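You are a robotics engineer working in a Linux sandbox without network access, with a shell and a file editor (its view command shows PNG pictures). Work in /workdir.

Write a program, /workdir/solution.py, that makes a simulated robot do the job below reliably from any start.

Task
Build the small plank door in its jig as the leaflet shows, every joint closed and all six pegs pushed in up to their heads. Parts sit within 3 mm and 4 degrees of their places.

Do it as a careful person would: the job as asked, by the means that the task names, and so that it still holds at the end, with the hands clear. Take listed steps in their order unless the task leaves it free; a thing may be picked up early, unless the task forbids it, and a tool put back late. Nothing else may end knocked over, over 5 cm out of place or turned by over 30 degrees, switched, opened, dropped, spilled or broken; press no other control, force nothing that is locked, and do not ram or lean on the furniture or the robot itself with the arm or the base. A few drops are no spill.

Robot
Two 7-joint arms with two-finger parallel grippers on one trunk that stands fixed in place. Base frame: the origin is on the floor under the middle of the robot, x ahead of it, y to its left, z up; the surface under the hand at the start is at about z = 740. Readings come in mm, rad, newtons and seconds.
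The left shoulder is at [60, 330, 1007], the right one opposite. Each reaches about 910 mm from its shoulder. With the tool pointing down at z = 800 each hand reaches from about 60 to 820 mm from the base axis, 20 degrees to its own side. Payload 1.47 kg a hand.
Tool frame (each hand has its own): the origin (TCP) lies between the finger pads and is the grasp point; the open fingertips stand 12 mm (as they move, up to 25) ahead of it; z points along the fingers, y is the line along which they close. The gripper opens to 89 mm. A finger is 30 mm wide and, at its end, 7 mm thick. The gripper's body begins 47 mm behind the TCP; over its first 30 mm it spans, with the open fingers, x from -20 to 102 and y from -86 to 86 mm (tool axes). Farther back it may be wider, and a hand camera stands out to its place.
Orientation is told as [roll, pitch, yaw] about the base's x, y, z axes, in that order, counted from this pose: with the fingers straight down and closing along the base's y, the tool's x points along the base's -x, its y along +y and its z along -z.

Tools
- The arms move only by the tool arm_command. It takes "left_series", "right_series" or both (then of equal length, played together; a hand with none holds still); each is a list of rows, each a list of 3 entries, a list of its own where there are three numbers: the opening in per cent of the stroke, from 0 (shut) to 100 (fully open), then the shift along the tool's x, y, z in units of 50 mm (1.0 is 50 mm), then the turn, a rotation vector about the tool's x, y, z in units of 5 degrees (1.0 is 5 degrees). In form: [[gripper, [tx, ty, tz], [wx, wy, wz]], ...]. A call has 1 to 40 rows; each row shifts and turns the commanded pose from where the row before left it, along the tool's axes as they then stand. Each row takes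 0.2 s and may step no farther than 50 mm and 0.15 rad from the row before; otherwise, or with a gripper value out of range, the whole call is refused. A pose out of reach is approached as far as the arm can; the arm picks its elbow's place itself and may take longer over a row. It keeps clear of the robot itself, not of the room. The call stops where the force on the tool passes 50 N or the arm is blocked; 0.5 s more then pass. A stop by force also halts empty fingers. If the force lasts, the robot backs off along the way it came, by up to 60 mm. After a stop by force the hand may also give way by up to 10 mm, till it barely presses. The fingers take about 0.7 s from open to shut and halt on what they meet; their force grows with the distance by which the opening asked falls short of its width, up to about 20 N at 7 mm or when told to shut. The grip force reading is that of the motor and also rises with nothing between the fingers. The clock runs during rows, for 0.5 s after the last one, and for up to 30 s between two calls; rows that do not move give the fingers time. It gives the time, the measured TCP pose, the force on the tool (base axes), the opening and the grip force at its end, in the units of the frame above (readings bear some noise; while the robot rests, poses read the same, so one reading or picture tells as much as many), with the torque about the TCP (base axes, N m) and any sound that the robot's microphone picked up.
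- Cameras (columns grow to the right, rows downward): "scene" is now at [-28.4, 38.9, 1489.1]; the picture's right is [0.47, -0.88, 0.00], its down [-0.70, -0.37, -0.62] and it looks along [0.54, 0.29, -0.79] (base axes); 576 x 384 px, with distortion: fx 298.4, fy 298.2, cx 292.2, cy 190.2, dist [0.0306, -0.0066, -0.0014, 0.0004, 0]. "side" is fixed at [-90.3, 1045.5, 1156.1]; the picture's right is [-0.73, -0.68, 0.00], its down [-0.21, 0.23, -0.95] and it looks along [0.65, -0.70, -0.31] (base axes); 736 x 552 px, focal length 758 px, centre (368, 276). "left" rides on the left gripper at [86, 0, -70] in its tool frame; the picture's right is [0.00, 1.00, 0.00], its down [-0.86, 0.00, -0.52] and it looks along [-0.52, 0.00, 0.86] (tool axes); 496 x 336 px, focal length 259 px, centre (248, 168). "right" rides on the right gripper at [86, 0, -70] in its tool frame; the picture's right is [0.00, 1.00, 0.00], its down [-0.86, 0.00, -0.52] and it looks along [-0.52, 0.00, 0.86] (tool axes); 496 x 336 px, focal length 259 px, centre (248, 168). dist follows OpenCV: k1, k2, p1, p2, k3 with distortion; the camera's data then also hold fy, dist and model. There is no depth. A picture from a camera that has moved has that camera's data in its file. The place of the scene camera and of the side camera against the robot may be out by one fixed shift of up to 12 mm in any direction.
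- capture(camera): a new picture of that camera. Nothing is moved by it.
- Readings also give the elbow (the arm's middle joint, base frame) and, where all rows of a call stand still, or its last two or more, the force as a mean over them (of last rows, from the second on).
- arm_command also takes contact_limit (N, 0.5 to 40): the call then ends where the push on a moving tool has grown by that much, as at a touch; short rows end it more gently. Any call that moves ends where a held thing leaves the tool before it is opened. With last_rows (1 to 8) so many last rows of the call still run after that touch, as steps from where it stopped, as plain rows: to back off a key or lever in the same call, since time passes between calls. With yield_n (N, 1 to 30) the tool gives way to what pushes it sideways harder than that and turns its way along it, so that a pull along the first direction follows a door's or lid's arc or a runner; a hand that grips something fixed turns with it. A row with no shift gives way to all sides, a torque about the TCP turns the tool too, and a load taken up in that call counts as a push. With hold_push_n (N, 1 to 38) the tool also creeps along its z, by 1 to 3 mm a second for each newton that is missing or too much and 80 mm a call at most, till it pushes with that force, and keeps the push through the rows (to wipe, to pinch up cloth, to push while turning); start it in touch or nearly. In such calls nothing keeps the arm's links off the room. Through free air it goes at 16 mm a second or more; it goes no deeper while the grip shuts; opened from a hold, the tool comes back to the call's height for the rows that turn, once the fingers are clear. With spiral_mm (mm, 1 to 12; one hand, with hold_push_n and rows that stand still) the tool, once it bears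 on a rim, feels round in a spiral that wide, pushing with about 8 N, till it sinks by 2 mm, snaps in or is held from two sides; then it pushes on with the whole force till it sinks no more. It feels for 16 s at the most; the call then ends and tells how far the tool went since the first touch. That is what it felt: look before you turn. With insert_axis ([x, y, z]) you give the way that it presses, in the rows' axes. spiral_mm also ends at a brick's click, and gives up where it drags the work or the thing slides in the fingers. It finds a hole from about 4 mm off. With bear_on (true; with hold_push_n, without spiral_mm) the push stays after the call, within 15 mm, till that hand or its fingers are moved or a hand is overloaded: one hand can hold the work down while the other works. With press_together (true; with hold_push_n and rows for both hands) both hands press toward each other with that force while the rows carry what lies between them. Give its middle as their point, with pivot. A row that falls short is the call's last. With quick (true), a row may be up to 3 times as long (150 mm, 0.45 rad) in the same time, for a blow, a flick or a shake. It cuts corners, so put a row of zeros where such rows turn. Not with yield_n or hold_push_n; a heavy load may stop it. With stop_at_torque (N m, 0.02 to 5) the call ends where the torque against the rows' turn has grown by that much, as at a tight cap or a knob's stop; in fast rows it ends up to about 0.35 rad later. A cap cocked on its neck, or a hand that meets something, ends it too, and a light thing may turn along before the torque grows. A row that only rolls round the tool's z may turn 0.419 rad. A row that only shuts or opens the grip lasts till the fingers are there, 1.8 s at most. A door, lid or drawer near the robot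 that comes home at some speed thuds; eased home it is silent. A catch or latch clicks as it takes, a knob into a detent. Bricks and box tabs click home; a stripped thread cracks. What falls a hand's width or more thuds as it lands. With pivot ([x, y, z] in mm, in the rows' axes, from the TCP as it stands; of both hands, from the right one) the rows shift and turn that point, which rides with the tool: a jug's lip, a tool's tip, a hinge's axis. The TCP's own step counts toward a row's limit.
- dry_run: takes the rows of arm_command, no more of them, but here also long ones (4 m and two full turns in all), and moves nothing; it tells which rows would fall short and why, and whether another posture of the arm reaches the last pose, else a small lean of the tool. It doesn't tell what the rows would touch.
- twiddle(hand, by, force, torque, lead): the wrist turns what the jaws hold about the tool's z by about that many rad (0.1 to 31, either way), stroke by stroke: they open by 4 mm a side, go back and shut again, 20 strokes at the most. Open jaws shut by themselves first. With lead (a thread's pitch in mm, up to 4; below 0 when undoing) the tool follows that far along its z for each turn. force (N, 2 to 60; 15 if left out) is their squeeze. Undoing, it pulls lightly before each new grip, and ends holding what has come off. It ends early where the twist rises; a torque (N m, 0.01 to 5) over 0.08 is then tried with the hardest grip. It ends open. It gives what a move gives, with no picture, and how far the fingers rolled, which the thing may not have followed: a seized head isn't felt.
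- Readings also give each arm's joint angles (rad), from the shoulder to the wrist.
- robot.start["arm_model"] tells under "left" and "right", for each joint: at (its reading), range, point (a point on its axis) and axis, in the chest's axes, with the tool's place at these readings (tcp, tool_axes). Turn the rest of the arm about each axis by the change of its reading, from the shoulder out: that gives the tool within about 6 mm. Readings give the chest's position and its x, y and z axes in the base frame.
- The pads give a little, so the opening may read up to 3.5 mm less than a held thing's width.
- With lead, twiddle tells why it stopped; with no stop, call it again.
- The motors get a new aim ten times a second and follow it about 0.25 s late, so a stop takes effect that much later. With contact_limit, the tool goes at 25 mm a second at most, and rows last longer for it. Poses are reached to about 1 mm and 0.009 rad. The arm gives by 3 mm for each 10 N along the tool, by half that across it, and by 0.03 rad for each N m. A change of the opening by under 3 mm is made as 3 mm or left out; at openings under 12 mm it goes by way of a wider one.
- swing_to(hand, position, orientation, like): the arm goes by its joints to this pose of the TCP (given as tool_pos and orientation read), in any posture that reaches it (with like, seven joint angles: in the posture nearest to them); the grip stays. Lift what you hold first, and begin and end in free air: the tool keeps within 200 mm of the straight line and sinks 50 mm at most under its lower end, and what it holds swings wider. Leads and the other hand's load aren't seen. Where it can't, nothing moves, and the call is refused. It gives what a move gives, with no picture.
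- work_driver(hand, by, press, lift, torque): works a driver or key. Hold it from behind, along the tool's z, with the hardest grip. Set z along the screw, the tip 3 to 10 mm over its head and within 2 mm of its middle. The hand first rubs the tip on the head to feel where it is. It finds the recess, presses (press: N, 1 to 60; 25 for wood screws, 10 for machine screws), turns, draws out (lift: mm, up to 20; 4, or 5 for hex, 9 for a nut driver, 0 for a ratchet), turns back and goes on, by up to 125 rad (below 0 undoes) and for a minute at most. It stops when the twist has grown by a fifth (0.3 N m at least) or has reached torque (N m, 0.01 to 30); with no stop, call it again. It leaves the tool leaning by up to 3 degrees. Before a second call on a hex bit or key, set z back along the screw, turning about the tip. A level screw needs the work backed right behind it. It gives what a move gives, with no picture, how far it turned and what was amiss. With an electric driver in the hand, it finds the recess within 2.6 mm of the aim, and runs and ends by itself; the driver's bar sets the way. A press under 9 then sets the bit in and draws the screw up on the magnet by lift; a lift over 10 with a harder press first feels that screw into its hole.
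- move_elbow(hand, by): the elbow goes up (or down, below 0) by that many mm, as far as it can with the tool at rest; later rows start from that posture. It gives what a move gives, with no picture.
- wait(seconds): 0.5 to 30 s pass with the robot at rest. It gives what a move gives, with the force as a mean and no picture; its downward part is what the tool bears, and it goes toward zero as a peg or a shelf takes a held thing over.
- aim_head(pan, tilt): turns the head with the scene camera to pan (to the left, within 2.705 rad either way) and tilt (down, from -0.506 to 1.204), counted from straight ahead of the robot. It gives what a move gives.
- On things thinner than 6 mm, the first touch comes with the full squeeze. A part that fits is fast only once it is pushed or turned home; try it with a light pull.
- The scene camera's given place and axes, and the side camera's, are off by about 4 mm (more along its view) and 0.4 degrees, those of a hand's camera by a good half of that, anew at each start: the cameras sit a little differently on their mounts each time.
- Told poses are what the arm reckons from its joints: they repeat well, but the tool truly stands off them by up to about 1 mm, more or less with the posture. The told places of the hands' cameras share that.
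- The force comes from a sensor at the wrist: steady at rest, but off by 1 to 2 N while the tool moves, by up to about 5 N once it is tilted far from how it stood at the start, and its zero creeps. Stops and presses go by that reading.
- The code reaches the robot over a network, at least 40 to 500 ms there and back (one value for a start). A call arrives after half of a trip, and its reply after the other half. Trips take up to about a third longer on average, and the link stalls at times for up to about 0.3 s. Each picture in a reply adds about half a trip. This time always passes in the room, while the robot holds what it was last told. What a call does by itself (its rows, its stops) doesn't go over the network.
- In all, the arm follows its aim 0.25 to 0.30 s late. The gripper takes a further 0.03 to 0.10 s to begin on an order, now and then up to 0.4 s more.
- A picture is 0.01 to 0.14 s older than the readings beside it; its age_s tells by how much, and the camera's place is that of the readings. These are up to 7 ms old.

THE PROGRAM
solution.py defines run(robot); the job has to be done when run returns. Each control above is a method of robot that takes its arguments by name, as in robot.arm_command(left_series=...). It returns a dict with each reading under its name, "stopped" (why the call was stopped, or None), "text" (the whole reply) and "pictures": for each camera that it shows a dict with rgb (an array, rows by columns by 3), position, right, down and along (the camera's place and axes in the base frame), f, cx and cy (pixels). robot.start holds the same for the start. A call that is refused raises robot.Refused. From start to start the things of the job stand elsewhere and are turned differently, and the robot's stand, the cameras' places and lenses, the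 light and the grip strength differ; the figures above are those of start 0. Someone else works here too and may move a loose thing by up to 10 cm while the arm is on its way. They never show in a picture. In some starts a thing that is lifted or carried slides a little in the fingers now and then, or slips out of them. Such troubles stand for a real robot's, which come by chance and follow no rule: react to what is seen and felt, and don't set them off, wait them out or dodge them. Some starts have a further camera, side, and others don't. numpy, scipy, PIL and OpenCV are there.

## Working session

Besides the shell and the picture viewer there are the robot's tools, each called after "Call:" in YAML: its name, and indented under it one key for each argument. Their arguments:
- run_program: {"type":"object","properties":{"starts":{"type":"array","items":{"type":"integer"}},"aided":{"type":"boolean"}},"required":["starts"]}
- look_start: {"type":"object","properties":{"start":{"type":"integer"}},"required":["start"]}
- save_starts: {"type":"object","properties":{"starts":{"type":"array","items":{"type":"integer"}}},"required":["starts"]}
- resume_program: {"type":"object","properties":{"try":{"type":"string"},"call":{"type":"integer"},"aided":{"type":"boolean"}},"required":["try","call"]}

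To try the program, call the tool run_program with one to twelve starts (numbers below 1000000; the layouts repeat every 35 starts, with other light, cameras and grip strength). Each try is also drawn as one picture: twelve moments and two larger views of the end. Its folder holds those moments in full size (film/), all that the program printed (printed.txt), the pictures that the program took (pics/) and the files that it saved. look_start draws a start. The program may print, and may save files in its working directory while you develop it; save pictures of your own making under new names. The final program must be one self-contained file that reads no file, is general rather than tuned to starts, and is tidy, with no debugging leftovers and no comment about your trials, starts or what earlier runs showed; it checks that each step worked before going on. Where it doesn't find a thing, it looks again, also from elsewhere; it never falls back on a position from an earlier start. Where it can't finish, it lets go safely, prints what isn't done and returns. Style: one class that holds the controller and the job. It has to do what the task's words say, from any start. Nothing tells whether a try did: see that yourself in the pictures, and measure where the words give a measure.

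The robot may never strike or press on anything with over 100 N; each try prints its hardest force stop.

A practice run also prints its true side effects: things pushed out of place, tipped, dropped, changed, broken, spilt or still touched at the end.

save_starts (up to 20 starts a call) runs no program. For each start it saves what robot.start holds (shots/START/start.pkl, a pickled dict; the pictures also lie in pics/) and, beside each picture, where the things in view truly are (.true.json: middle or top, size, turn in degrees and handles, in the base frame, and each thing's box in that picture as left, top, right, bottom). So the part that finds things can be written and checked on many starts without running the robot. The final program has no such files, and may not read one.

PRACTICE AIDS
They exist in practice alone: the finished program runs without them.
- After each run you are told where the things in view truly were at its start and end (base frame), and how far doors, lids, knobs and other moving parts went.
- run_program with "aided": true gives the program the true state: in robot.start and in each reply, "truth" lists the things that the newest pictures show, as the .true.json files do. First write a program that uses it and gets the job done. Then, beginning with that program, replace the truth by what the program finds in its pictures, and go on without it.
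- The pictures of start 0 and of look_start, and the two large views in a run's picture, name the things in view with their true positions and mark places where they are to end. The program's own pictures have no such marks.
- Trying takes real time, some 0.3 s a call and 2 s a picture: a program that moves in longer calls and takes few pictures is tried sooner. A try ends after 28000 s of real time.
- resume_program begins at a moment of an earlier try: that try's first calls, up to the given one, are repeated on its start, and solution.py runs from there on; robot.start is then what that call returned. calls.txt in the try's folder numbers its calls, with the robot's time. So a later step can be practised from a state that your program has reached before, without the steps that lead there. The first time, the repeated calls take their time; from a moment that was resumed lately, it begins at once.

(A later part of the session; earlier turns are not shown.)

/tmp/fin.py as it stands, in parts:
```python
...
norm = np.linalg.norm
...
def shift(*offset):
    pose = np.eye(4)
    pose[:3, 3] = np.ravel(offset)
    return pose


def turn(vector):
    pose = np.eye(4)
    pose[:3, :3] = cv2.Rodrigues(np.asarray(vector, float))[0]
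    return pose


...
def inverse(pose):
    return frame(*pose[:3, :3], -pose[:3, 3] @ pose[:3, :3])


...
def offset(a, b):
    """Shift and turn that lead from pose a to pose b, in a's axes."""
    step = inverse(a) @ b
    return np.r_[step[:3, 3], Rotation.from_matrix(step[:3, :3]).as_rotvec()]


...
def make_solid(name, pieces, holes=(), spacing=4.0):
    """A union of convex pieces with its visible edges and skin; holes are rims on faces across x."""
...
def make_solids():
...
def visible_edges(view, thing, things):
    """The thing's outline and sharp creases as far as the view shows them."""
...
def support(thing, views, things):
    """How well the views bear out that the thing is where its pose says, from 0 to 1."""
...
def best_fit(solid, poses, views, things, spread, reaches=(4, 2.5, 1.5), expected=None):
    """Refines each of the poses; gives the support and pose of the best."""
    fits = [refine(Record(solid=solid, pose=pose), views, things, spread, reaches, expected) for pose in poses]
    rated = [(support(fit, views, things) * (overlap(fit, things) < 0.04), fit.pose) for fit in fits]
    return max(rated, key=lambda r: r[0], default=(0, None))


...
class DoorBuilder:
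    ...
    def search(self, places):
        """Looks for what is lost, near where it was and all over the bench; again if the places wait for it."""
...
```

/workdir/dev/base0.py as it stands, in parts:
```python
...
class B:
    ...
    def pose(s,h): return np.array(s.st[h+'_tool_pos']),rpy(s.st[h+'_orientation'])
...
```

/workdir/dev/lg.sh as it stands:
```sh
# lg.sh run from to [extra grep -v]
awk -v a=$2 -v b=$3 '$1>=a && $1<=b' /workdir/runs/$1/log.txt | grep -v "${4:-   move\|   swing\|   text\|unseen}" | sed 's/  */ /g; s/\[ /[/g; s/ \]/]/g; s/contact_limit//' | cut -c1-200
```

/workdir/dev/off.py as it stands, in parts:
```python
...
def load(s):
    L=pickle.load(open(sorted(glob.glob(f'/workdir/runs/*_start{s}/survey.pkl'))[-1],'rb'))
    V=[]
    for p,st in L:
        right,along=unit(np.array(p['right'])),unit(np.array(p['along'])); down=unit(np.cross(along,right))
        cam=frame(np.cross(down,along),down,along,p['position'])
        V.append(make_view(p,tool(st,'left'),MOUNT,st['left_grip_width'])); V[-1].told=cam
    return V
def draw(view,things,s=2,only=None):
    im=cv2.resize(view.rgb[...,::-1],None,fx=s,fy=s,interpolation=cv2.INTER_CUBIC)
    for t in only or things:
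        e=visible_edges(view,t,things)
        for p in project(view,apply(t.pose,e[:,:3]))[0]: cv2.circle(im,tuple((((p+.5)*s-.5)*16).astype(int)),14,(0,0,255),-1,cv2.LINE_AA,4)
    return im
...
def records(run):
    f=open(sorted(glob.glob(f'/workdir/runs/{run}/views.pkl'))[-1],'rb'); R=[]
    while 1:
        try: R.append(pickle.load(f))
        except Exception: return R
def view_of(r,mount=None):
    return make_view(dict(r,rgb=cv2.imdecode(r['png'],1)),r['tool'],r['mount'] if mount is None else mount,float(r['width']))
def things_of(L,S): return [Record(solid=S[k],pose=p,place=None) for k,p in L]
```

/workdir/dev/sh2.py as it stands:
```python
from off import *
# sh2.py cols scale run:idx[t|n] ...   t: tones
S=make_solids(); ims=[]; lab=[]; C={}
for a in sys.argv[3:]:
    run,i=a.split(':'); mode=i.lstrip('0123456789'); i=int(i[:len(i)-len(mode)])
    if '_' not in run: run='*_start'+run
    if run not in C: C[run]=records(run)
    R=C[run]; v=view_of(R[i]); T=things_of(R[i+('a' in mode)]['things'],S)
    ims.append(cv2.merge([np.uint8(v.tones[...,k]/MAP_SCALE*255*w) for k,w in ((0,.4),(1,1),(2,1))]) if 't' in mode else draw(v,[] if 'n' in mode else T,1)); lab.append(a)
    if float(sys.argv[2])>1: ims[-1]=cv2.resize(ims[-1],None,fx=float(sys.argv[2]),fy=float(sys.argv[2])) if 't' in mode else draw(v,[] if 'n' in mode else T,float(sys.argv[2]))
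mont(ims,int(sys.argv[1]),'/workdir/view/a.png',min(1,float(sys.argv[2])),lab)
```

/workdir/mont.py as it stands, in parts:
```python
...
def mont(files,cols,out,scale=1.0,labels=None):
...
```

View /workdir/view/a.png

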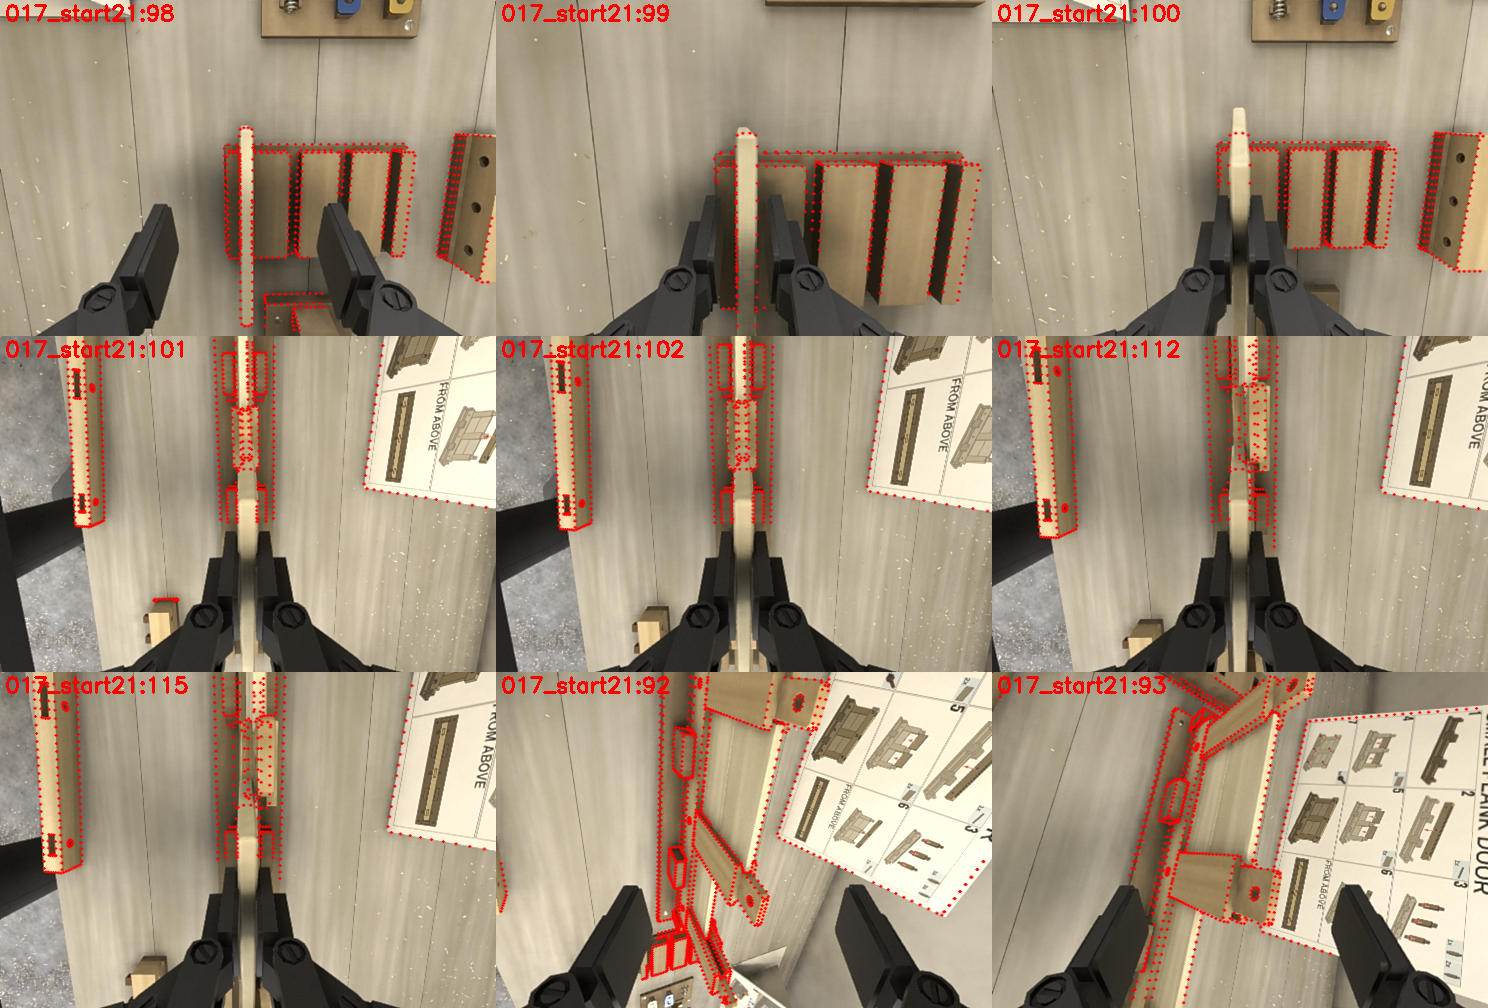

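```bash
cd /workdir; sh dev/lg.sh 017_start21 1323 1356 "   swing" | sed 's/stopped in row/S/; s/(left hand).*to / /' | cut -c1-190 | head -30; echo; grep -n "PLAN\|SETBACK" runs/017_start26/log.txt | cut -c1-200 | sed -n 1,24p; sh dev/lg.sh 017_start26 1323 1356 "   swing" | sed 's/stopped in row/S/; s/(left hand).*to / /' | cut -c1-190 | head -30
```

```text
 1323 text S 5 (left hand): the force on the tool changed by as much as was asked; the commanded pose now lies on the row's line, as far along as the tool got
 1323 move [617.75 160.75 978.66] miss [-7.59 -0.53 8.54 0.01 -0.37 -0.04] F [-1.1 2.5 0.8] [0.15 -0.03 -0.01] 8.1 {'': 5} S 5 (left hand): the force on the tool changed [0.95 0.61 -0.78 
 1323 probe 61 [-4.51 -5.99 0.] False level 64.6
 1323 SETBACK the board doesn't enter its place
 1327 move [618.3 164.9 1049.3] miss [0.71 0.7 -0.17 0.15 0.17 -0.11] F [-0.6 -0.1 -0.6] [0.03 -0.07 -0.05] 8.1 {'': 15} [0.9 0.61 -0.77 1.15 0.07 1.61 1.77]
 1328 text every row is in reach
 1336 move [681.8 -94.49 879.09] miss [-1.28 -0.6 -0.59 0.14 -0.49 0.4] F [0.1 1.4 -0.8] [-0.18 -0.01 -0.01] 8.1 [0.52 1.12 -0.03 0.63 0.37 1.25 -1.15]
 1338 text S 9 (left hand): the force on the tool changed by as much as was asked; the commanded pose now lies on the row's line, as far along as the tool got
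 1338 move [681.8 -94.49 785.43] miss [-29.41 -2.74 73.59 0.02 -0.37 0.4] F [0.4 1.2 0.6] [-0.11 0.02 -0.03] 8.1 {'': 4} S 9 (left hand): the force on the tool changed [0.52 1.12 -0.02 0.
 1339 move [681. -96.4 864.7] miss [-0.13 -0. 0.06 0. 0. 0.] F [0.2 1.2 -0.1] [-0.15 -0.01 -0.02] 21.8 [0.52 1.12 -0.02 0.67 0.37 1.21 -1.16]
 1340 move [681. -96.4 914.7] miss [1.13 -1.18 -0.14 -0.19 -0. 0.05] F [0.2 1.1 -0.2] [-0.15 -0.01 -0.02] 21.8 {'': 15} [0.49 1.25 0.06 0.3 0.26 1.44 -1.07]
 1341 text left hand out of reach, approached as far as the arm can: row 1 (row 1: the arm is stretched; short by 5.0 mm and 0.0 rad)
 1341 move [681. -96.4 929.7] miss [6.43 -0.92 -14.39 -0.08 -0. 0.05] F [0.2 1.1 -0.3] [-0.15 0. -0.02] 21.8 {'': 15} [0.49 1.25 0.06 0.3 0.26 1.44 -1.07]
 1341 CHECKPOINT 495 view 125
 1344 move [395.28 48.01 1129.63] miss [1.2 -0.17 0.2 -0.02 0. -0.11] F [0.6 1.1 -0.2] [-0.15 0.05 -0.05] 21.8 [1.39 -0.39 -0.68 1.96 0.04 1.27 -0.85]
 1346 text every row is in reach
 1350 move [673.62 -38.22 936.45] miss [0.14 0.39 0.04 0.06 0.28 -0.01] F [0.3 1.2 0.] [-0.14 0. -0.06] 88.8 [0.49 0.67 0.02 1.29 0.17 0.89 -1.76]
 1351 view 125
 1354 text every row is in reach

96:  361 PLAN stile at [428. 246. 760.] -> [522. 241. 790.] cost -1.6 ease 1.00 w 22/36 pick [  0.   0. -87.] home [ -0.  -0. -90.] short 0 grip [0. 0. 8.] n15
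203:  527 PLAN end rail at [645. 350. 750.] -> [522.  76. 870.] cost -0.4 ease 1.00 w 40/54 pick [-0. -0. 98.] home [   0.  -90. -180.] short 0 grip [-18.  -0.  -9.] n34
206:  530 SETBACK the arm didn't get up into free air
210:  532 SETBACK the arm didn't get up into free air
214:  532 SETBACK the arm didn't get up into free air
218:  534 SETBACK the arm didn't get up into free air
222:  535 SETBACK the arm didn't get up into free air
226:  536 SETBACK the arm didn't get up into free air
230:  537 SETBACK the arm didn't get up into free air
234:  538 SETBACK the arm didn't get up into free air
247:  555 PLAN end rail at [646. 350. 751.] -> [522.  76. 870.] cost -0.3 ease 1.00 w 40/54 pick [-0. -0. 98.] home [   0.  -90. -180.] short 0 grip [-15.  -0.  -9.] n34
299:  641 PLAN middle rail at [591. 765. 751.] -> [522. 241. 870.] cost -0.1 ease 1.00 w 50/64 pick [ 60.  -0. -90.] home [  -0.   30. -180.] short 0 grip [17. -1. 10.] n34
351:  724 PLAN end rail at [513. 771. 751.] -> [522. 406. 870.] cost -0.1 ease 0.92 w 40/54 pick [  56.  -20. -110.] home [  0. -30.   0.] short 0 grip [-18.  -1.  21.] n34
408:  802 PLAN board at [462. -80. 781.] -> [522. 156. 836.] cost -0.6 ease 1.00 w 8/22 pick [-10.  -0.  90.] home [-10.   0.  89.] short 20 grip [ -1. -19.  42.] n26
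470:  905 PLAN board at [503. -79. 781.] -> [522. 326. 836.] cost -0.5 ease 0.70 w 8/22 pick [-10.  -0.  90.] home [ 10.   0. -90.] short 20 grip [ 0. 17. 42.] n46
551: 1057 PLAN board at [542. -79. 780.] -> [522. 156. 902.] cost -1.6 ease 1.00 w 8/22 pick [  0.  -0. -90.] home [ -0.  -0. -90.] short 0 grip [  0. -23.  18.] n24
608: 1140 PLAN board at [582. -80. 780.] -> [522. 326. 902.] cost -1.6 ease 1.00 w 8/22 pick [  0.  -0. -90.] home [ -0.  -0. -89.] short 0 grip [  0. -23.  19.] n30
740: 1323 SETBACK the board doesn't enter its place
757: 1355 SETBACK the board isn't where it was
788: 1396 PLAN board at [ 581. -234.  772.] -> [522. 326. 902.] cost -0.8 ease 0.39 w 8/22 pick [-20.  -0.  90.] home [ 20.   0. -89.] short 0 grip [ 0.  1. 23.] n46
867: 1522 PLAN stile at [313. 270. 760.] -> [522. 241. 950.] cost -1.1 ease 0.38 w 22/36 pick [ 10.  -2. -99.] home [-10.  -0.  90.] short 0 grip [ 1.  3. 11.] n45
927: 1605 PLAN peg at [370. 579. 767.] -> [519. 406. 787.] cost 2.7 ease 0.20 w 12/26 pick [  0. -20.   0.] home [  0. -20.   0.] short 0 grip [-36.  -0.  13.] n20
981: 1703 PLAN peg at [370. 541. 767.] -> [519. 406. 953.] cost 5.9 ease 0.27 w 12/26 pick [-0.  0.  0.] home [ 0. -0.  0.] short 0 grip [-26.  -1.   9.] n22
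1038: 1806 PLAN peg at [370. 503. 767.] -> [519.  76. 953.] cost 6.4 ease 0.13 w 12/26 pick [-0.  0.  0.] home [ 0. -0.  0.] short 0 grip [-27.  -0.   9.] n29
 1323 text S 6 (left hand): the force on the tool changed by as much as was asked; the commanded pose now lies on the row's line, as far along as the tool got
 1323 move [522.22 297.42 987.91] miss [-0.62 -3.49 27.14 1.03 0.85 0.32] F [0.6 1.3 0.7] [-0.13 0.03 0.01] 8.0 {'': 12} S 6 (left hand): the force on the tool changed [-0.03 -0.05 0.09 1
 1323 SETBACK the board doesn't enter its place
 1327 move [525.2 298.4 1045.1] miss [0.2 -0.09 -0.6 -0. -0.11 -0.] F [0.3 0.7 -0.7] [-0.09 0.04 -0.01] 8.0 {'': 15} [-0.03 -0.06 0.09 1.89 0.01 1.29 1.65]
 1328 text every row is in reach
 1333 move [581.98 -101.24 873.98] miss [-0.33 0.68 -2.58 -0.24 -0.16 -0.16] F [0.4 0.6 -0.6] [-0.07 0.06 0.01] 8.0 [0.54 0.85 0.28 1.09 -0.22 1.23 2.36]
 1339 text S 16 (left hand): the force on the tool changed by as much as was asked; the commanded pose now lies on the row's line, as far along as the tool got
 1339 move [581.98 -101.24 779.45] miss [-0.02 0.42 58.35 -0.24 -0.16 -0.16] F [-0.1 0.5 0.2] [-0.05 0.04 -0.01] 8.0 {'': 4} S 16 (left hand): the force on the tool changed [0.51 0.89 0.3
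 1340 move [581.5 -101.4 837.8] miss [-0. -0. 0.1 0. 0. 0.] F [0.3 0.3 0.] [-0.07 0.04 -0.01] 22.0 [0.51 0.89 0.31 1.13 -0.26 1.16 2.38]
 1344 move [581.5 -101.4 887.8] miss [-0.5 -0.2 0.4 -0. 0. 0.] F [0.6 0.3 -0.1] [-0.04 0.09 -0.01] 22.0 {'': 15} [0.52 0.85 0.31 1.05 -0.24 1.28 2.37]
 1345 move [581.5 -101.4 902.8] miss [0.2 -0.7 -0. -0. 0. 0.] F [0.5 0.5 -0.6] [-0.08 0.08 -0.01] 22.0 {'': 15} [0.53 0.84 0.3 1.01 -0.24 1.31 2.37]
 1345 CHECKPOINT 493 view 118
 1346 text every row is in reach
 1348 move [541.26 -133.08 909.55] miss [0.16 -0.33 -0.29 0.04 -0.11 0.16] F [-0.5 -0.4 0.5] [0.04 -0.01 0.01] 88.8 [0.9 0.79 0.07 1.13 -0.61 1.32 2.88]
 1348 view 118
 1349 text every row is in reach
 1354 move [588.12 -46.4 925.91] miss [-0.11 -0.16 -0.05 -0.04 -0.2 0.16] F [0.8 0.7 -1.] [-0.14 0.12 -0.02] 88.8 [0.09 0.84 0.76 1.15 -0.28 1.33 0.07]
 1355 view 119
 1355 FAILTRACK board 92 [0.31 0.32] [579.82 -86.6 805.72] [-1.74 -6.39 -13.13 -0.88 4.05 -0.05]
 1355 SETBACK the board isn't where it was
 1355 CHECKPOINT 499 view 120
 1356 text every row is in reach
```

```bash
cd /workdir; sh dev/lg.sh 017_start26 1140 1222 "   swing\|  text" | sed 's/stopped in row/S/; s/(left hand).*changed/ /' | cut -c1-130 | head -50; cd dev; python3 sh2.py 4 0.75 017_start26:{101,102,103,104,105,106,107,117,118,119}
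```

```text
 1140 view 100
 1140 track board 64 [0.73] [582.06 -79.57 780.49] [-0.66 -0.22 -0.3 -0.06 -0.24 -0.16]
 1140 PLAN board at [582. -80. 780.] -> [522. 326. 902.] cost -1.6 ease 1.00 w 8/22 pick [0. -0. -90.] home [-0. -0. -89.] short 0
 1145 move [581.98 -101.24 858.98] miss [-0.94 1.08 -1.48 -0.18 -0.22 -0.11] F [0.4 0. -1.2] [0.04 0.06 0.] 69.6 [0.5 0.87 0.33 1.
 1145 view 101
 1146 track board 46 [0.69] [581.79 -79.44 780.47] [-0.27 0.13 -0.03 -0.04 -0.06 0.06]
 1147 move [581.98 -101.24 858.98] miss [-0.54 0.48 0.32 -0.12 -0.22 -0.11] F [0.3 0.3 -0.7] [-0.04 0.04 -0.01] 21.6 [0.5 0.87 0.3
 1149 move [581.71 -101.1 798.97] miss [-0.3 -0.09 0.43 -0.19 -0.26 -0.17] F [0.3 0.2 -0.4] [-0.04 0.04 -0.01] 21.6 {'': 8} [0.5 0
 1150 view 102
 1150 track board 40 [0.79] [582.02 -79.59 780.48] [0.24 -0.14 0.01 0.03 0.05 0.01]
 1151 move [581.71 -101.1 798.97] miss [-0.3 -0.09 0.53 -0.19 -0.26 -0.17] F [0.4 0.3 -0.3] [-0.04 0.03 0.] 8.0 [0.5 0.94 0.31 1.1
 1155 move [581.71 -101.1 873.97] miss [-0.2 0.31 0.63 -0.19 -0.26 -0.17] F [0.4 0.2 -0.8] [-0.04 0.06 -0.02] 8.0 {'': 25} [0.52 0
 1155 view 103
 1162 move [522.21 303.42 1050.91] miss [-0.87 -0.34 3.69 0.51 0.34 -0.14] F [0.3 -0.4 3.1] [-0.24 0.01 0.] 8.0 [-0.04 -0.06 0.09 
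 1163 view 104
 1166 move [522.21 303.42 1026.91] miss [-1.3 -0.78 23.89 0.4 0.39 -0.14] F [0.1 0.8 0.3] [-0.08 0.04 -0.01] 8.0 {'': 5} S 4   [-0
 1167 view 105
 1167 track middle rail unseen 5
 1167 track end rail unseen 11
 1169 move [522.21 303.42 1024.91] miss [-2.25 -4.79 24.12 1.54 1.53 0.22] F [-0.8 6.6 31.9] [-1.14 0.1 -0.05] 8.0 [-0.04 -0.06 0.
 1172 move [522.21 303.42 1013.91] miss [-1.86 -6.94 34.12 2. 1.59 0.23] F [0.2 0.4 -0.6] [-0.05 0.02 -0.01] 8.0 {'': 5} S 6   [-0
 1172 probe 100 [0. 0. 0.] False level 126.7
 1172 view 106
 1173 track middle rail unseen 44
 1173 track end rail unseen 14
 1175 move [520.21 303.42 1024.91] miss [-0.29 0.7 -0.01 -0. 0.11 0.03] F [0.6 0.1 -1.1] [0. -0.01 0.01] 8.0 [-0.04 -0.06 0.09 1.9
 1179 move [520.21 303.42 1013.91] miss [-0.38 -0.1 0.79 -0. 0.22 0.03] F [0.5 0.5 0.6] [-0.07 -0.01 0.02] 8.0 {'': 5} [-0.04 -0.0
 1179 probe 100 [-2. -0. 0.] True level 93.7
 1183 move [520.21 303.42 987.91] miss [-0.87 -3.26 25.73 1.2 0.79 0.32] F [0.5 0.9 0.3] [-0.08 -0.02 0.01] 8.0 {'': 12} S 6   [-0
 1186 move [522.9 304.6 1027.2] miss [0.39 0.12 -0.4 -0.11 -0. -0.] F [0.7 0.3 -1.1] [-0.04 0.04 0.] 8.0 {'': 25} [-0.04 -0.07 0.0
 1187 view 107
 1187 track middle rail unseen 13
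 1187 track end rail unseen 11
 1189 move [524.21 303.43 1024.91] miss [0.13 -0.29 -0.11 -0.11 0.11 -0.14] F [0.4 0.3 -0.9] [-0.04 0.01 0.] 8.0 [-0.04 -0.04 0.09
 1193 move [524.21 303.43 1013.91] miss [0.13 -0.09 0.39 -0.11 0.22 -0.14] F [0.7 0.4 0.1] [-0.05 0.02 0.01] 8.0 {'': 5} [-0.04 -0
 1193 probe 100 [2. 0. 0.] True level 93.3
 1197 move [524.21 303.43 987.91] miss [-0.55 -1.56 25.97 0.57 0.22 0.14] F [0.5 0.8 0.6] [-0.04 -0.02 0.01] 8.0 {'': 12} S 6   [-
 1199 move [525.5 304. 1026.99] miss [0.48 1.61 -0.6 -0.8 -0.17 -0.] F [0.6 0.3 -1.] [-0.03 0.04 -0.01] 8.0 {'': 25} [-0.03 -0.04 
 1200 view 108
 1200 track middle rail unseen 4
 1200 track end rail unseen 13
 1203 move [522.2 305.92 1024.91] miss [0.32 0.9 -0.52 -0.8 -0.29 -0.37] F [0.6 0.5 -0.8] [-0.03 0.02 0.] 8.0 [-0.04 -0.04 0.09 1.
 1208 move [522.2 305.92 1013.91] miss [0.71 0.71 0.68 -0.68 -0.18 -0.37] F [0.6 0.5 1.3] [-0.08 0. 0.01] 8.0 {'': 5} [-0.04 -0.04
 1208 probe 100 [-0.01 2.5 0.] True level 93.8
 1211 move [522.2 305.92 987.91] miss [-0.37 -2.68 25.57 0.4 0.39 -0.08] F [0.7 0.7 1.] [-0.03 -0.01 0.02] 8.0 {'': 12} S 6   [-0.
 1214 move [524.7 306.4 1027.06] miss [0.59 0.91 -0.95 -0. 0. -0.] F [0.8 0.4 -0.8] [-0.05 0.07 0.] 8.0 {'': 25} [-0.04 -0.05 0.09
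 1214 view 109
 1214 track middle rail unseen 8
 1214 track end rail unseen 10
 1216 move [522.21 300.92 1024.91] miss [0.21 1.31 -0.32 -0.23 0.11 -0.09] F [0.3 0.3 -0.7] [-0.04 0. -0.01] 8.0 [-0.03 -0.05 0.09
```

View /workdir/view/a.png

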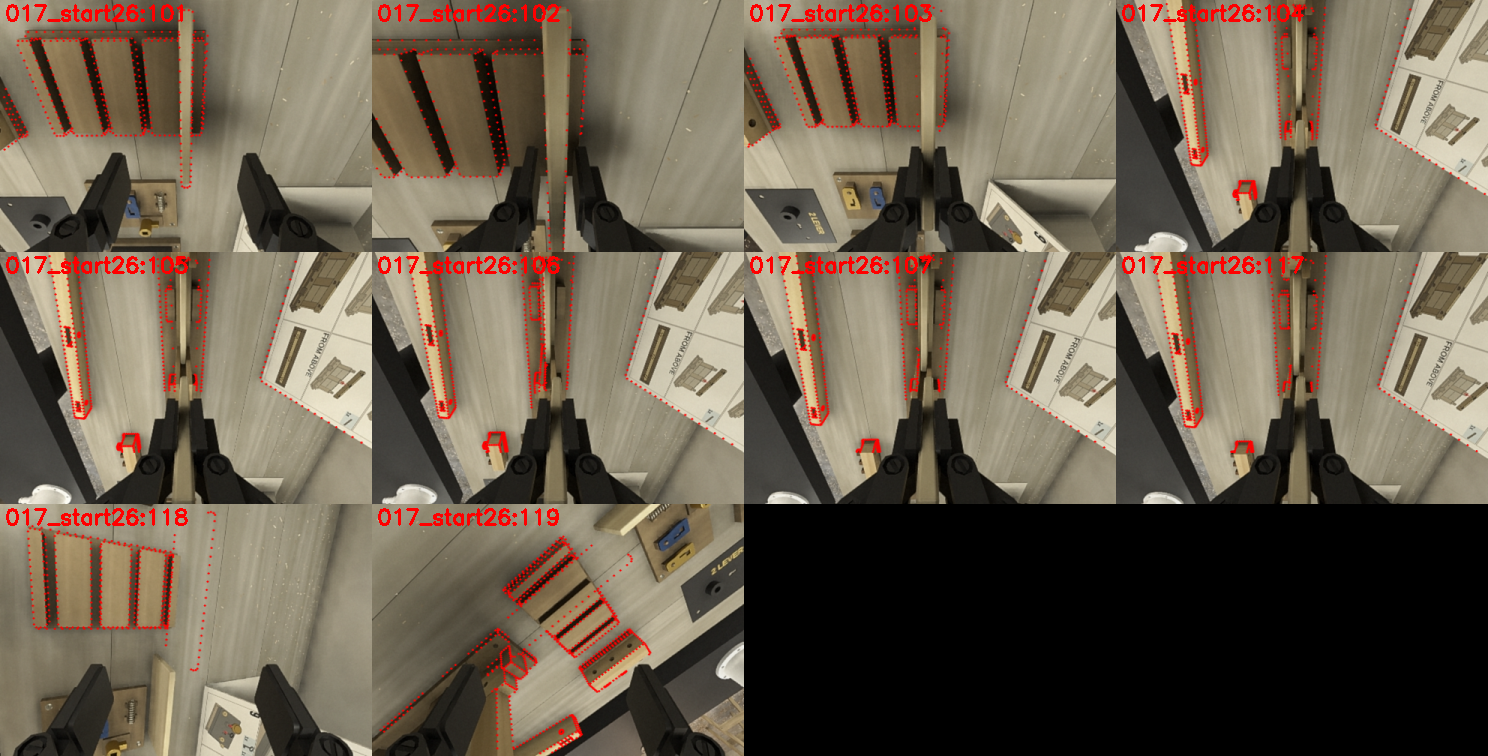

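```bash
cd /workdir; cat > dev/t16.py <<'EOF'
import glob,re,numpy as np
for f in sorted(glob.glob('runs/01[57]_*/log.txt')):
    held=None; n=0
    for l in open(f):
        w=l.split()
        if len(w)<2: continue
        if w[1]=='PLAN' and w[2]!='none': held=re.search(r'PLAN (.*?) at',l)[1]; n=0; g=re.search(r'grip (\[.*?\])',l)[1]
        if w[1] in('home','SETBACK'):
            if 'slipped' in l or 'in the fingers' in l: print(f[5:16],l.strip()[:70])
            held=None
        if held and w[1] in('track','FAILTRACK') and ' '.join(w[2:2+len(held.split())])==held and 'unseen' not in l:
            o=np.array(re.findall(r'\[(.*?)\]',l)[-1].split(),float); n+=1
            if np.abs(o[:3]).max()>2.5 or np.abs(o[3:]).max()>(6 if held=='peg' else 2.5): print(f[5:16],w[0],w[1],held,n,o,g)
EOF
python3 dev/t16.py | sed 's/  */ /g'
```

```text
015_start12 501 SETBACK the end rail slipped outTraceback (most recent call last):
  File "/workdir/dev/t16.py", line 7, in <module>
    if w[1]=='PLAN' and w[2]!='none': held=re.search(r'PLAN (.*?) at',l)[1]; n=0; g=re.search(r'grip (\[.*?\])',l)[1]
                                           ~~~~~~~~~~~~~~~~~~~~~~~~~~~~~^^^
TypeError: 'NoneType' object is not subscriptable
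```

```bash
cd /workdir; sed -i "s/w\[2\]!='none'/' at ' in l/" dev/t16.py; python3 dev/t16.py | sed 's/  */ /g' | head -70
```

```text
015_start12 501 SETBACK the end rail slipped out
015_start16 531 track end rail 7 [ 3.15 0.47 0.29 0.5 -2.39 0.03] [-18. 0. 5.]
015_start16 1032 track peg 5 [ 5.63 0.55 -1.78 0.61 1.22 -0.54] [-35. -0. 11.]
015_start2/ 615 track stile 3 [-2.11 5.84 -2.27 -5.53 -0.32 0.11] [0. 0. 8.]
015_start2/ 727 track middle rail 3 [-2.11 -5.77 -0.12 -4.53 -0.11 0.06] [ 2. 20. -0.]
015_start2/ 818 FAILTRACK middle rail 3 [-1.75 -2.07 -3.35 -5.89 -0.54 -0.35] [ 2. 20. -0.]
015_start2/ 818 SETBACK the middle rail isn't in the fingers as it should be
015_start2/ 871 track middle rail 3 [-1.5 -5.64 -3.49 -8.03 -0.93 1.18] [ 1. -20. 3.]
015_start2/ 1017 FAILTRACK end rail 1 [ 0.32 5.49 0.41 -0.35 0.27 0.54] [-14. 2. -9.]
015_start2/ 1034 track end rail 1 [ 0.54 4.59 1.43 0.19 0.83 -0.54] [-14. 2. -9.]
015_start2/ 1044 FAILTRACK end rail 3 [ 1.09 2.18 0.05 0.74 -2.6 0.08] [-14. 2. -9.]
015_start2/ 1044 SETBACK the end rail isn't in the fingers as it should be
015_start2/ 1120 FAILTRACK middle rail 3 [ 0.09 -3.46 -1.51 -5.14 -2.1 -0.34] [ 1. 19. -0.]
015_start2/ 1120 SETBACK the middle rail isn't in the fingers as it should be
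015_start2/ 1189 FAILTRACK middle rail 3 [-1.13 4.57 -1.45 2.66 -0.64 0.32] [ 2. -17. -1.]
015_start2/ 1189 SETBACK the middle rail isn't in the fingers as it should be
015_start2/ 1216 track middle rail 3 [-1.87 1.92 -5.72 -0.79 0.02 0.38] [ 2. 19. -1.]
015_start2/ 1222 track middle rail 4 [-0.94 -0.52 4.54 -0.4 0.36 1.42] [ 2. 19. -1.]
015_start26 1010 SETBACK the peg slipped out
015_start27 351 SETBACK the stile isn't in the fingers as it should be
015_start27 387 SETBACK the stile isn't in the fingers as it should be
015_start6/ 379 SETBACK the end rail isn't in the fingers as it should be
015_start6/ 476 track middle rail 4 [-0.86 -0.41 2.7 1.76 2.84 0.25] [-20. 1. -30.]
015_start6/ 479 track middle rail 5 [ 0.17 -0.18 8.63 -0.79 -0.61 -0.87] [-20. 1. -30.]
015_start6/ 522 track middle rail 16 [ 4.74 -1.22 -9.07 0.12 2.08 0.14] [-20. 1. -30.]
015_start6/ 628 FAILTRACK end rail 3 [-4.5 -0.91 1.88 0.39 3.89 -0.68] [-15. 1. -10.]
015_start6/ 628 SETBACK the end rail isn't in the fingers as it should be
015_start6/ 657 SETBACK the end rail isn't in the fingers as it should be
015_start6/ 1048 track stile 3 [-0.98 9.24 3.51 -7.13 -1.06 0.53] [ 1. -3. 11.]
015_start6/ 1066 track stile 6 [-1.000e-02 -1.312e+01 1.200e+00 -6.030e+00 -9.000e-02 -5.000e-02] [ 1. -3. 11.]
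015_start6/ 1076 track stile 8 [-0.25 -0.03 -2.96 -5.06 0.74 0.61] [ 1. -3. 11.]
015_start9/ 500 track middle rail 4 [ 6.45 -0.14 -0.67 0.25 -1.83 -0.45] [-9. 0. 40.]
017_start20 764 track end rail 4 [ 3.16 0.29 -3.93 -0.16 1.86 0.28] [-15. 1. -9.]
017_start21 1836 SETBACK the board slipped out
017_start27 1233 track peg 3 [0.06 0.01 0.1 0. 7.18 0. ] [-35. 0. 14.]
017_start27 1431 track peg 3 [ 0.13 0. 0.23 -0. 7.22 0. ] [-35. 0. 14.]
017_start4/ 1531 track peg 3 [ 0.05 0. 0.08 -0. 6.02 0. ] [-35. 0. 11.]
017_start9/ 413 SETBACK the stile slipped out
017_start9/ 1340 track stile 3 [-0.23 -9.11 13.84 -4.36 -0.4 0.12] [ 1. 5. 11.]
017_start9/ 1358 track stile 5 [-0.32 8.54 11.86 1.25 -0.17 -0.21] [ 1. 5. 11.]
017_start9/ 1710 track peg 3 [ 0.45 -0.18 0.58 0. 6.61 -0.02] [-27. 1. 8.]
```

```bash
cd /workdir/dev; cat off.py; cat > t17.py <<'EOF'
from off import *
S=make_solids()
out=[]
for d in sorted(glob.glob('../runs/017_start*')):
    R=records(d.split('/')[-1])
    for i,r in enumerate(R):
        if 5<r['width']<10:
            T=things_of(r['things'],S)
            b=min((t for t in T if t.solid.name=='board'),key=lambda t:norm(t.pose[:3,3]-r['tool'][:3,3]))
            out.append((d.split('start')[-1],i,r))
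pickle.dump(out,open('/tmp/boards.pkl','wb'))
import collections
c=collections.defaultdict(list)
for s,i,r in out:
    T=things_of(r['things'],S); b=min((t for t in T if t.solid.name=='board'),key=lambda t:norm(t.pose[:3,3]-r['tool'][:3,3]))
    c[s].append('%d:%d'%(i,len(visible_edges(view_of(r),b,T))))
for s in c: print(s,' '.join(c[s]))
EOF
python3 t17.py
```

```text
import os; os.environ['OPENBLAS_NUM_THREADS']='1'
import sys,glob,json; sys.path.insert(0,'/workdir'); from mont import mont
for f in('p1','p3','p3b','p2','p2b','c1'): exec(compile(open(f'/workdir/dev/{f}.py').read(),f'/workdir/dev/{f}.py','exec'))
np.set_printoptions(suppress=True,linewidth=200,precision=2)
def load(s):
    L=pickle.load(open(sorted(glob.glob(f'/workdir/runs/*_start{s}/survey.pkl'))[-1],'rb'))
    V=[]
    for p,st in L:
        right,along=unit(np.array(p['right'])),unit(np.array(p['along'])); down=unit(np.cross(along,right))
        cam=frame(np.cross(down,along),down,along,p['position'])
        V.append(make_view(p,tool(st,'left'),MOUNT,st['left_grip_width'])); V[-1].told=cam
    return V
def draw(view,things,s=2,only=None):
    im=cv2.resize(view.rgb[...,::-1],None,fx=s,fy=s,interpolation=cv2.INTER_CUBIC)
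    for t in only or things:
        e=visible_edges(view,t,things)
        for p in project(view,apply(t.pose,e[:,:3]))[0]: cv2.circle(im,tuple((((p+.5)*s-.5)*16).astype(int)),14,(0,0,255),-1,cv2.LINE_AA,4)
    return im
def top(lines,things=()):
    im=np.zeros((520,900,3),np.uint8); f=lambda p:(int((920-p[1])*.72*16),int((980-p[0])*.72*16))
    for t in things:
        for p in apply(t.pose,t.solid.edges[:,:3]): cv2.circle(im,f(p),12,(255,255,255),-1,cv2.LINE_AA,4)
    for l in lines:
        c=cv2.applyColorMap(np.uint8([[np.clip((l[:,2].mean()-725)*2,0,255)]]),cv2.COLORMAP_TURBO)[0,0].tolist()
        cv2.line(im,f(l[0]),f(l[1]),c,1,cv2.LINE_AA,4)
    return im
def records(run):
    f=open(sorted(glob.glob(f'/workdir/runs/{run}/views.pkl'))[-1],'rb'); R=[]
    while 1:
        try: R.append(pickle.load(f))
        except Exception: return R
def view_of(r,mount=None):
    return make_view(dict(r,rgb=cv2.imdecode(r['png'],1)),r['tool'],r['mount'] if mount is None else mount,float(r['width']))
def things_of(L,S): return [Record(solid=S[k],pose=p,place=None) for k,p in L]
0 64:12 65:12 66:12 67:10 74:12 75:12 76:12 77:10 84:12 85:12 86:12 87:12 96:16 97:16 98:16 99:16
14 65:12 66:12 67:12 68:10 75:8 76:8 77:8 78:8 85:12 86:12 87:12 88:12 104:12 105:12 106:12 111:16 112:16 113:16 114:16 115:16
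2 61:14 62:14 63:14 64:12 73:14 74:14 75:14 76:12 83:16 84:16 85:16 86:16 93:12 94:12 95:12 96:12
20 75:12 76:12 77:12 78:10 87:8 88:8 89:8 90:8 99:12 100:12 101:12 102:12 103:12 119:14 120:14 121:14 126:12 127:12 128:12 129:12
21 66:12 67:12 68:12 69:10 76:12 77:12 78:12 79:10 88:16 89:16 90:16 91:16 100:10 101:10 102:10 103:10 104:10 105:10 106:10 107:10 108:10 109:10 110:10 111:10 112:10 113:10 114:10 115:10 116:10 117:10 118:10 119:10 120:10 121:10 122:10 123:10 124:10
24 97:12 98:12 99:12 100:10 107:12 108:12 109:12 110:10 117:10 118:10 119:10 120:10 127:16 128:16 129:16 130:16
26 71:12 72:12 73:12 74:10 81:12 82:12 83:12 84:10 93:16 94:16 95:16 96:16 103:16 104:16 105:16 106:16 107:16 108:16 109:16 110:16 111:16 112:16 113:16 114:16 115:16 116:16 117:16 131:12 132:12 133:12 134:12
27 64:12 65:12 66:12 67:10 74:31 75:31 76:31 77:25 84:12 85:12 86:12 87:12 94:12 95:12 96:12 97:12
4 77:12 78:12 79:12 80:10 87:10 88:10 89:10 90:10 97:14 98:14 99:14 100:14 107:10 108:10 109:10 110:10
9 79:12 80:12 81:12 82:10 91:12 92:12 93:12 94:10 103:16 104:16 105:16 106:16 117:16 118:16 119:16 120:16
```

```bash
cd /workdir/dev; cat > t18.py <<'EOF'
from off import *
import time
S=make_solids()
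fine=make_solid("board",S['board'].pieces,spacing=1.2); S['board'].edges=fine.edges
out=pickle.load(open('/tmp/boards.pkl','rb'))
rng=np.random.default_rng(0); ims=[];lab=[]; res=[]
for s,i,r in out:
    if (s=='21' and i>102) or (s=='26' and 105<i<120): continue
    T=things_of(r['things'],S); b=min((t for t in T if t.solid.name=='board'),key=lambda t:norm(t.pose[:3,3]-r['tool'][:3,3]))
    v=view_of(r); others=[t for t in T if t is not b]; t0=time.time()
    pivot=r['tool']@shift(0,0,10)
    spread=np.array((0.5,6,6,0.1,0.008,0.008))
    s0=support(b,[v],others)
    f0=best_fit(b.solid,[b.pose],[v],others,spread*(1,.3,.3,.3,1,1),(6,4,2.5,1.5))
    starts=[shift(0,0,-d)@pivot@turn(Y*a)@inverse(pivot)@b.pose for a in np.arange(-1.6,1.61,0.16) for d in (0,10)]
    f1=best_fit(b.solid,starts,[v],[],spread,(8,4,2.5,1.5))
    o0,o1=(offset(b.pose,f[1])[1:4]*(1,1,57) for f in (f0,f1))
    res.append(np.r_[s0,f0[0],o0,f1[0],o1])
    if f0[0]<0.6 or f1[0]>f0[0]+0.07:
        print(s,i,res[-1],'%.1fs'%(time.time()-t0))
        b.pose=f1[1]; ims.append(draw(v,T,2,[b])[:,396:596]); lab.append(f'{s}:{i}')
res=np.array(res); print(len(res),np.percentile(np.abs(res),(10,50,90),axis=0))
mont(ims[:16],8,'/workdir/view/a.png',0.9,lab[:16])
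EOF
python3 t18.py
```

```text
0 67 [ 0.56  0.59 -0.23  0.14  0.01  0.64  1.71  2.45  2.96] 0.4s
0 74 [ 0.55  0.59 -0.11 -0.12  0.02  0.69 -6.38  2.28 -8.92] 0.5s
0 77 [ 0.37  0.52 -0.48  0.24  0.47  0.58 -2.02  1.68 -1.64] 0.3s
0 97 [ 0.74  0.69 -0.09  0.07  0.1   0.78  0.53  0.56 -0.01] 0.4s
14 66 [ 0.55  0.55  0.26  0.14 -1.07  0.66  1.54 -8.95 -0.73] 0.4s
14 67 [ 0.59  0.63  0.23 -0.01 -1.11  0.73 -2.15 -5.83 -5.49] 0.3s
14 68 [ 0.47  0.59  0.75  0.03 -0.45  0.64  1.38 -0.81 -0.08] 0.3s
14 75 [ 0.49  0.49  0.03 -0.12  0.09  0.51  9.98 18.2  25.75] 0.3s
14 76 [ 0.39  0.43 -0.04 -0.07  0.08  0.54  9.15  9.89 18.71] 0.3s
14 77 [ 0.48  0.48  0.   -0.17  0.15  0.55  0.41 -8.94 -1.22] 0.3s
14 78 [  0.49   0.55  -0.07  -0.12   0.14   0.59 -12.13 -18.21 -17.91] 0.4s
2 62 [  0.49   0.51   0.03   0.12   0.62   0.6  -46.17  -3.12 -73.72] 0.5s
2 63 [  0.52   0.55   0.42   0.12  -0.13   0.65 -45.9    4.06 -73.56] 0.5s
2 64 [ 0.53  0.55 -0.12  0.1   0.05  0.6  -1.06  1.    1.13] 0.3s
2 94 [ 0.66  0.54  0.1   0.05 -0.07  0.69  1.55 -2.69  7.76] 0.4s
2 95 [ 0.72  0.48  0.05 -0.02 -0.03  0.69  1.53 -2.61  7.72] 0.4s
2 96 [ 0.73  0.58  0.19  0.45 -0.4   0.7   2.31 -2.14  7.3 ] 0.4s
20 76 [ 0.39  0.39 -0.29 -0.01 -0.14  0.6  -4.51 -4.55 -8.88] 0.4s
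20 77 [  0.4    0.46  -0.13   0.07  -0.53   0.55 -33.27 -15.17 -52.76] 0.4s
20 78 [  0.35   0.4   -0.06   0.13  -0.08   0.6  -22.65 -19.06 -34.06] 0.4s
20 87 [ 0.52  0.52  0.07 -0.15  0.1   0.54  5.    4.71  8.5 ] 0.4s
20 88 [ 0.46  0.47 -0.06 -0.08  0.11  0.56  4.94  4.44  8.66] 0.3s
20 89 [  0.45   0.46  -0.    -0.17   0.16   0.57  -1.32 -12.24  -3.97] 0.4s
20 90 [ 0.44  0.48 -0.05 -0.16  0.17  0.66  0.99  4.98  9.76] 0.4s
20 99 [  0.36   0.43   0.66  -0.19  -0.19   0.69   1.76 -11.59   0.37] 0.4s
20 100 [ 0.41  0.45  0.71 -0.28 -0.15  0.72  7.94  3.59 16.57] 0.4s
20 101 [ 0.41  0.49  0.74 -0.32 -0.13  0.71  4.82 -6.25  5.98] 0.4s
20 102 [  0.53   0.56   0.84  -0.48  -0.05   0.69  -2.65 -12.77  -7.26] 0.4s
20 103 [ 0.41  0.66  1.31 -0.49 -0.27  0.78  0.85 -9.01 -0.65] 0.4s
20 120 [ 0.33  0.73  0.52 -0.4  -0.56  0.81 -0.12 -2.77 -2.08] 0.3s
21 67 [ 0.45  0.58 -0.71 -0.25 -1.14  0.72 -1.96 -8.56 -5.13] 0.3s
21 68 [ 0.44  0.54 -0.56 -0.23 -0.96  0.73  1.22 -9.32 -1.98] 0.4s
21 69 [ 0.52  0.55  0.32 -0.17 -0.03  0.67  2.92 -7.93  0.3 ] 0.3s
21 76 [ 0.6   0.59 -0.13 -0.28 -0.02  0.67  1.13 -4.05 -1.76] 0.4s
21 77 [ 0.51  0.62  0.16 -0.11 -0.98  0.69 -2.91 -8.37 -6.68] 0.4s
21 78 [ 0.5   0.59  0.21 -0.09 -0.87  0.66  2.01 -9.25 -1.78] 0.4s
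21 79 [ 0.47  0.58  0.73 -0.08 -0.35  0.66  3.79 -7.28  0.76] 0.4s
21 100 [ 0.25  0.24 -0.05 -0.14  0.13  0.67 -9.04 27.58 65.76] 0.3s
21 101 [  0.34   0.35  -0.02  -0.23   0.2    0.77  -3.5  -17.77 -18.6 ] 0.3s
21 102 [  0.34   0.35   0.01  -0.23   0.19   0.71  -5.07 -18.88 -20.2 ] 0.3s
24 98 [  0.48   0.57   0.49   0.18  -0.38   0.61 -50.66   9.27 -81.62] 0.3s
24 99 [ 0.41  0.59  0.52  0.17 -0.54  0.64 13.08 17.72 53.49] 0.3s
24 100 [  0.5    0.56   0.46   0.19  -0.43   0.67 -21.29 -19.92 -33.61] 0.4s
24 108 [ 0.42  0.59  0.6   0.17 -0.38  0.61 -6.16 -2.22 -8.26] 0.2s
24 110 [ 0.48  0.59  0.53  0.08 -0.37  0.68 -0.23  0.61 -1.14] 0.3s
24 118 [ 0.43  0.54  0.85  0.05 -0.51  0.68  1.19 -8.79 -1.81] 0.4s
24 127 [ 0.6   0.64  0.   -0.59  0.21  0.84  2.44 -5.07 10.23] 0.4s
24 128 [ 0.64  0.65  0.   -0.36  0.18  0.78  0.75 -9.58 -0.06] 0.4s
26 81 [ 0.56  0.64  0.43 -0.13  0.04  0.72  1.93 -8.05 -0.64] 0.4s
26 82 [ 0.39  0.45  0.55  0.14 -0.42  0.59 14.12 18.16 53.96] 0.3s
26 83 [ 0.38  0.49  0.54  0.14 -0.3   0.61 16.95  7.43 37.28] 0.4s
26 84 [ 0.48  0.53  0.21  0.12 -0.23  0.57 13.93 18.73 53.47] 0.5s
26 103 [  0.04   0.62  -1.09   0.05   0.61   0.73 -10.33 -21.23 -27.63] 0.5s
26 104 [  0.36   0.36   0.3    0.04  -0.15   0.64 -28.25 -22.44 -89.59] 0.4s
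26 105 [  0.32   0.42   0.05  -0.03  -0.05   0.64 -30.79 -11.71 -91.87] 0.4s
26 131 [ 0.61  0.68 -0.45 -0.37 -0.07  0.8  -3.9  -0.05 -8.93] 0.2s
27 64 [ 0.48  0.49  0.23  0.16  0.11  0.62  1.99 -9.6  -0.62] 0.4s
27 65 [  0.27   0.48   0.41   0.12  -0.23   0.65  -2.95 -11.23  -7.04] 0.4s
27 66 [ 0.28  0.45  0.37  0.14 -0.13  0.59 13.43 18.33 53.21] 0.4s
27 67 [  0.41   0.51   0.05   0.15  -0.17   0.62 -17.95 -16.16 -27.81] 0.3s
27 74 [ 0.41  0.75  0.11 -0.48 -0.39  0.82  3.12 -8.68 -2.2 ] 0.5s
27 85 [  0.38   0.55   0.     0.1   -0.06   0.57   0.97 -12.13   8.15] 0.5s
4 78 [ 0.52  0.47 -0.12  0.05  0.31  0.6  40.6   1.36 64.26] 0.4s
4 79 [  0.55   0.53  -0.01   0.01   0.16   0.63   8.43 -17.62  15.48] 0.4s
4 80 [  0.45   0.49  -0.32   0.2    0.36   0.63  13.04 -12.74  17.02] 0.4s
4 88 [ 0.55  0.55 -0.04 -0.1  -0.11  0.66 -5.53 -4.08 -5.06] 0.3s
4 89 [ 0.6   0.61  0.01 -0.08 -0.08  0.68  3.85 -4.16  5.19] 0.3s
9 80 [  0.28   0.47   0.5   -0.14  -0.03   0.59 -15.49  13.83 -45.79] 0.3s
9 81 [  0.26   0.58   1.04  -0.25   0.08   0.58 -15.77   7.78 -37.49] 0.2s
9 82 [  0.33   0.54   0.14  -0.04  -0.11   0.59  -8.75   9.12 -17.34] 0.2s
9 94 [ 0.49  0.54  0.11 -0.06 -0.01  0.71  3.74 -8.56  1.48] 0.2s
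9 104 [  0.48   0.43   0.08  -0.17  -0.16   0.81  -1.71  -5.31 -10.21] 0.4s
9 105 [ 0.4   0.4  -0.   -0.25 -0.16  0.8  -1.93 -5.16 -9.98] 0.3s
9 106 [  0.36   0.35   0.18  -0.14  -0.17   0.82  -1.93  -5.12 -10.01] 0.4s
170 [[ 0.36  0.47  0.    0.04  0.03  0.6   0.13  0.54  0.23]
 [ 0.52  0.65  0.17  0.16  0.16  0.7   1.54  3.    1.66]
 [ 0.75  0.78  0.67  0.43  0.51  0.8  13.05 12.88 28.39]]
```

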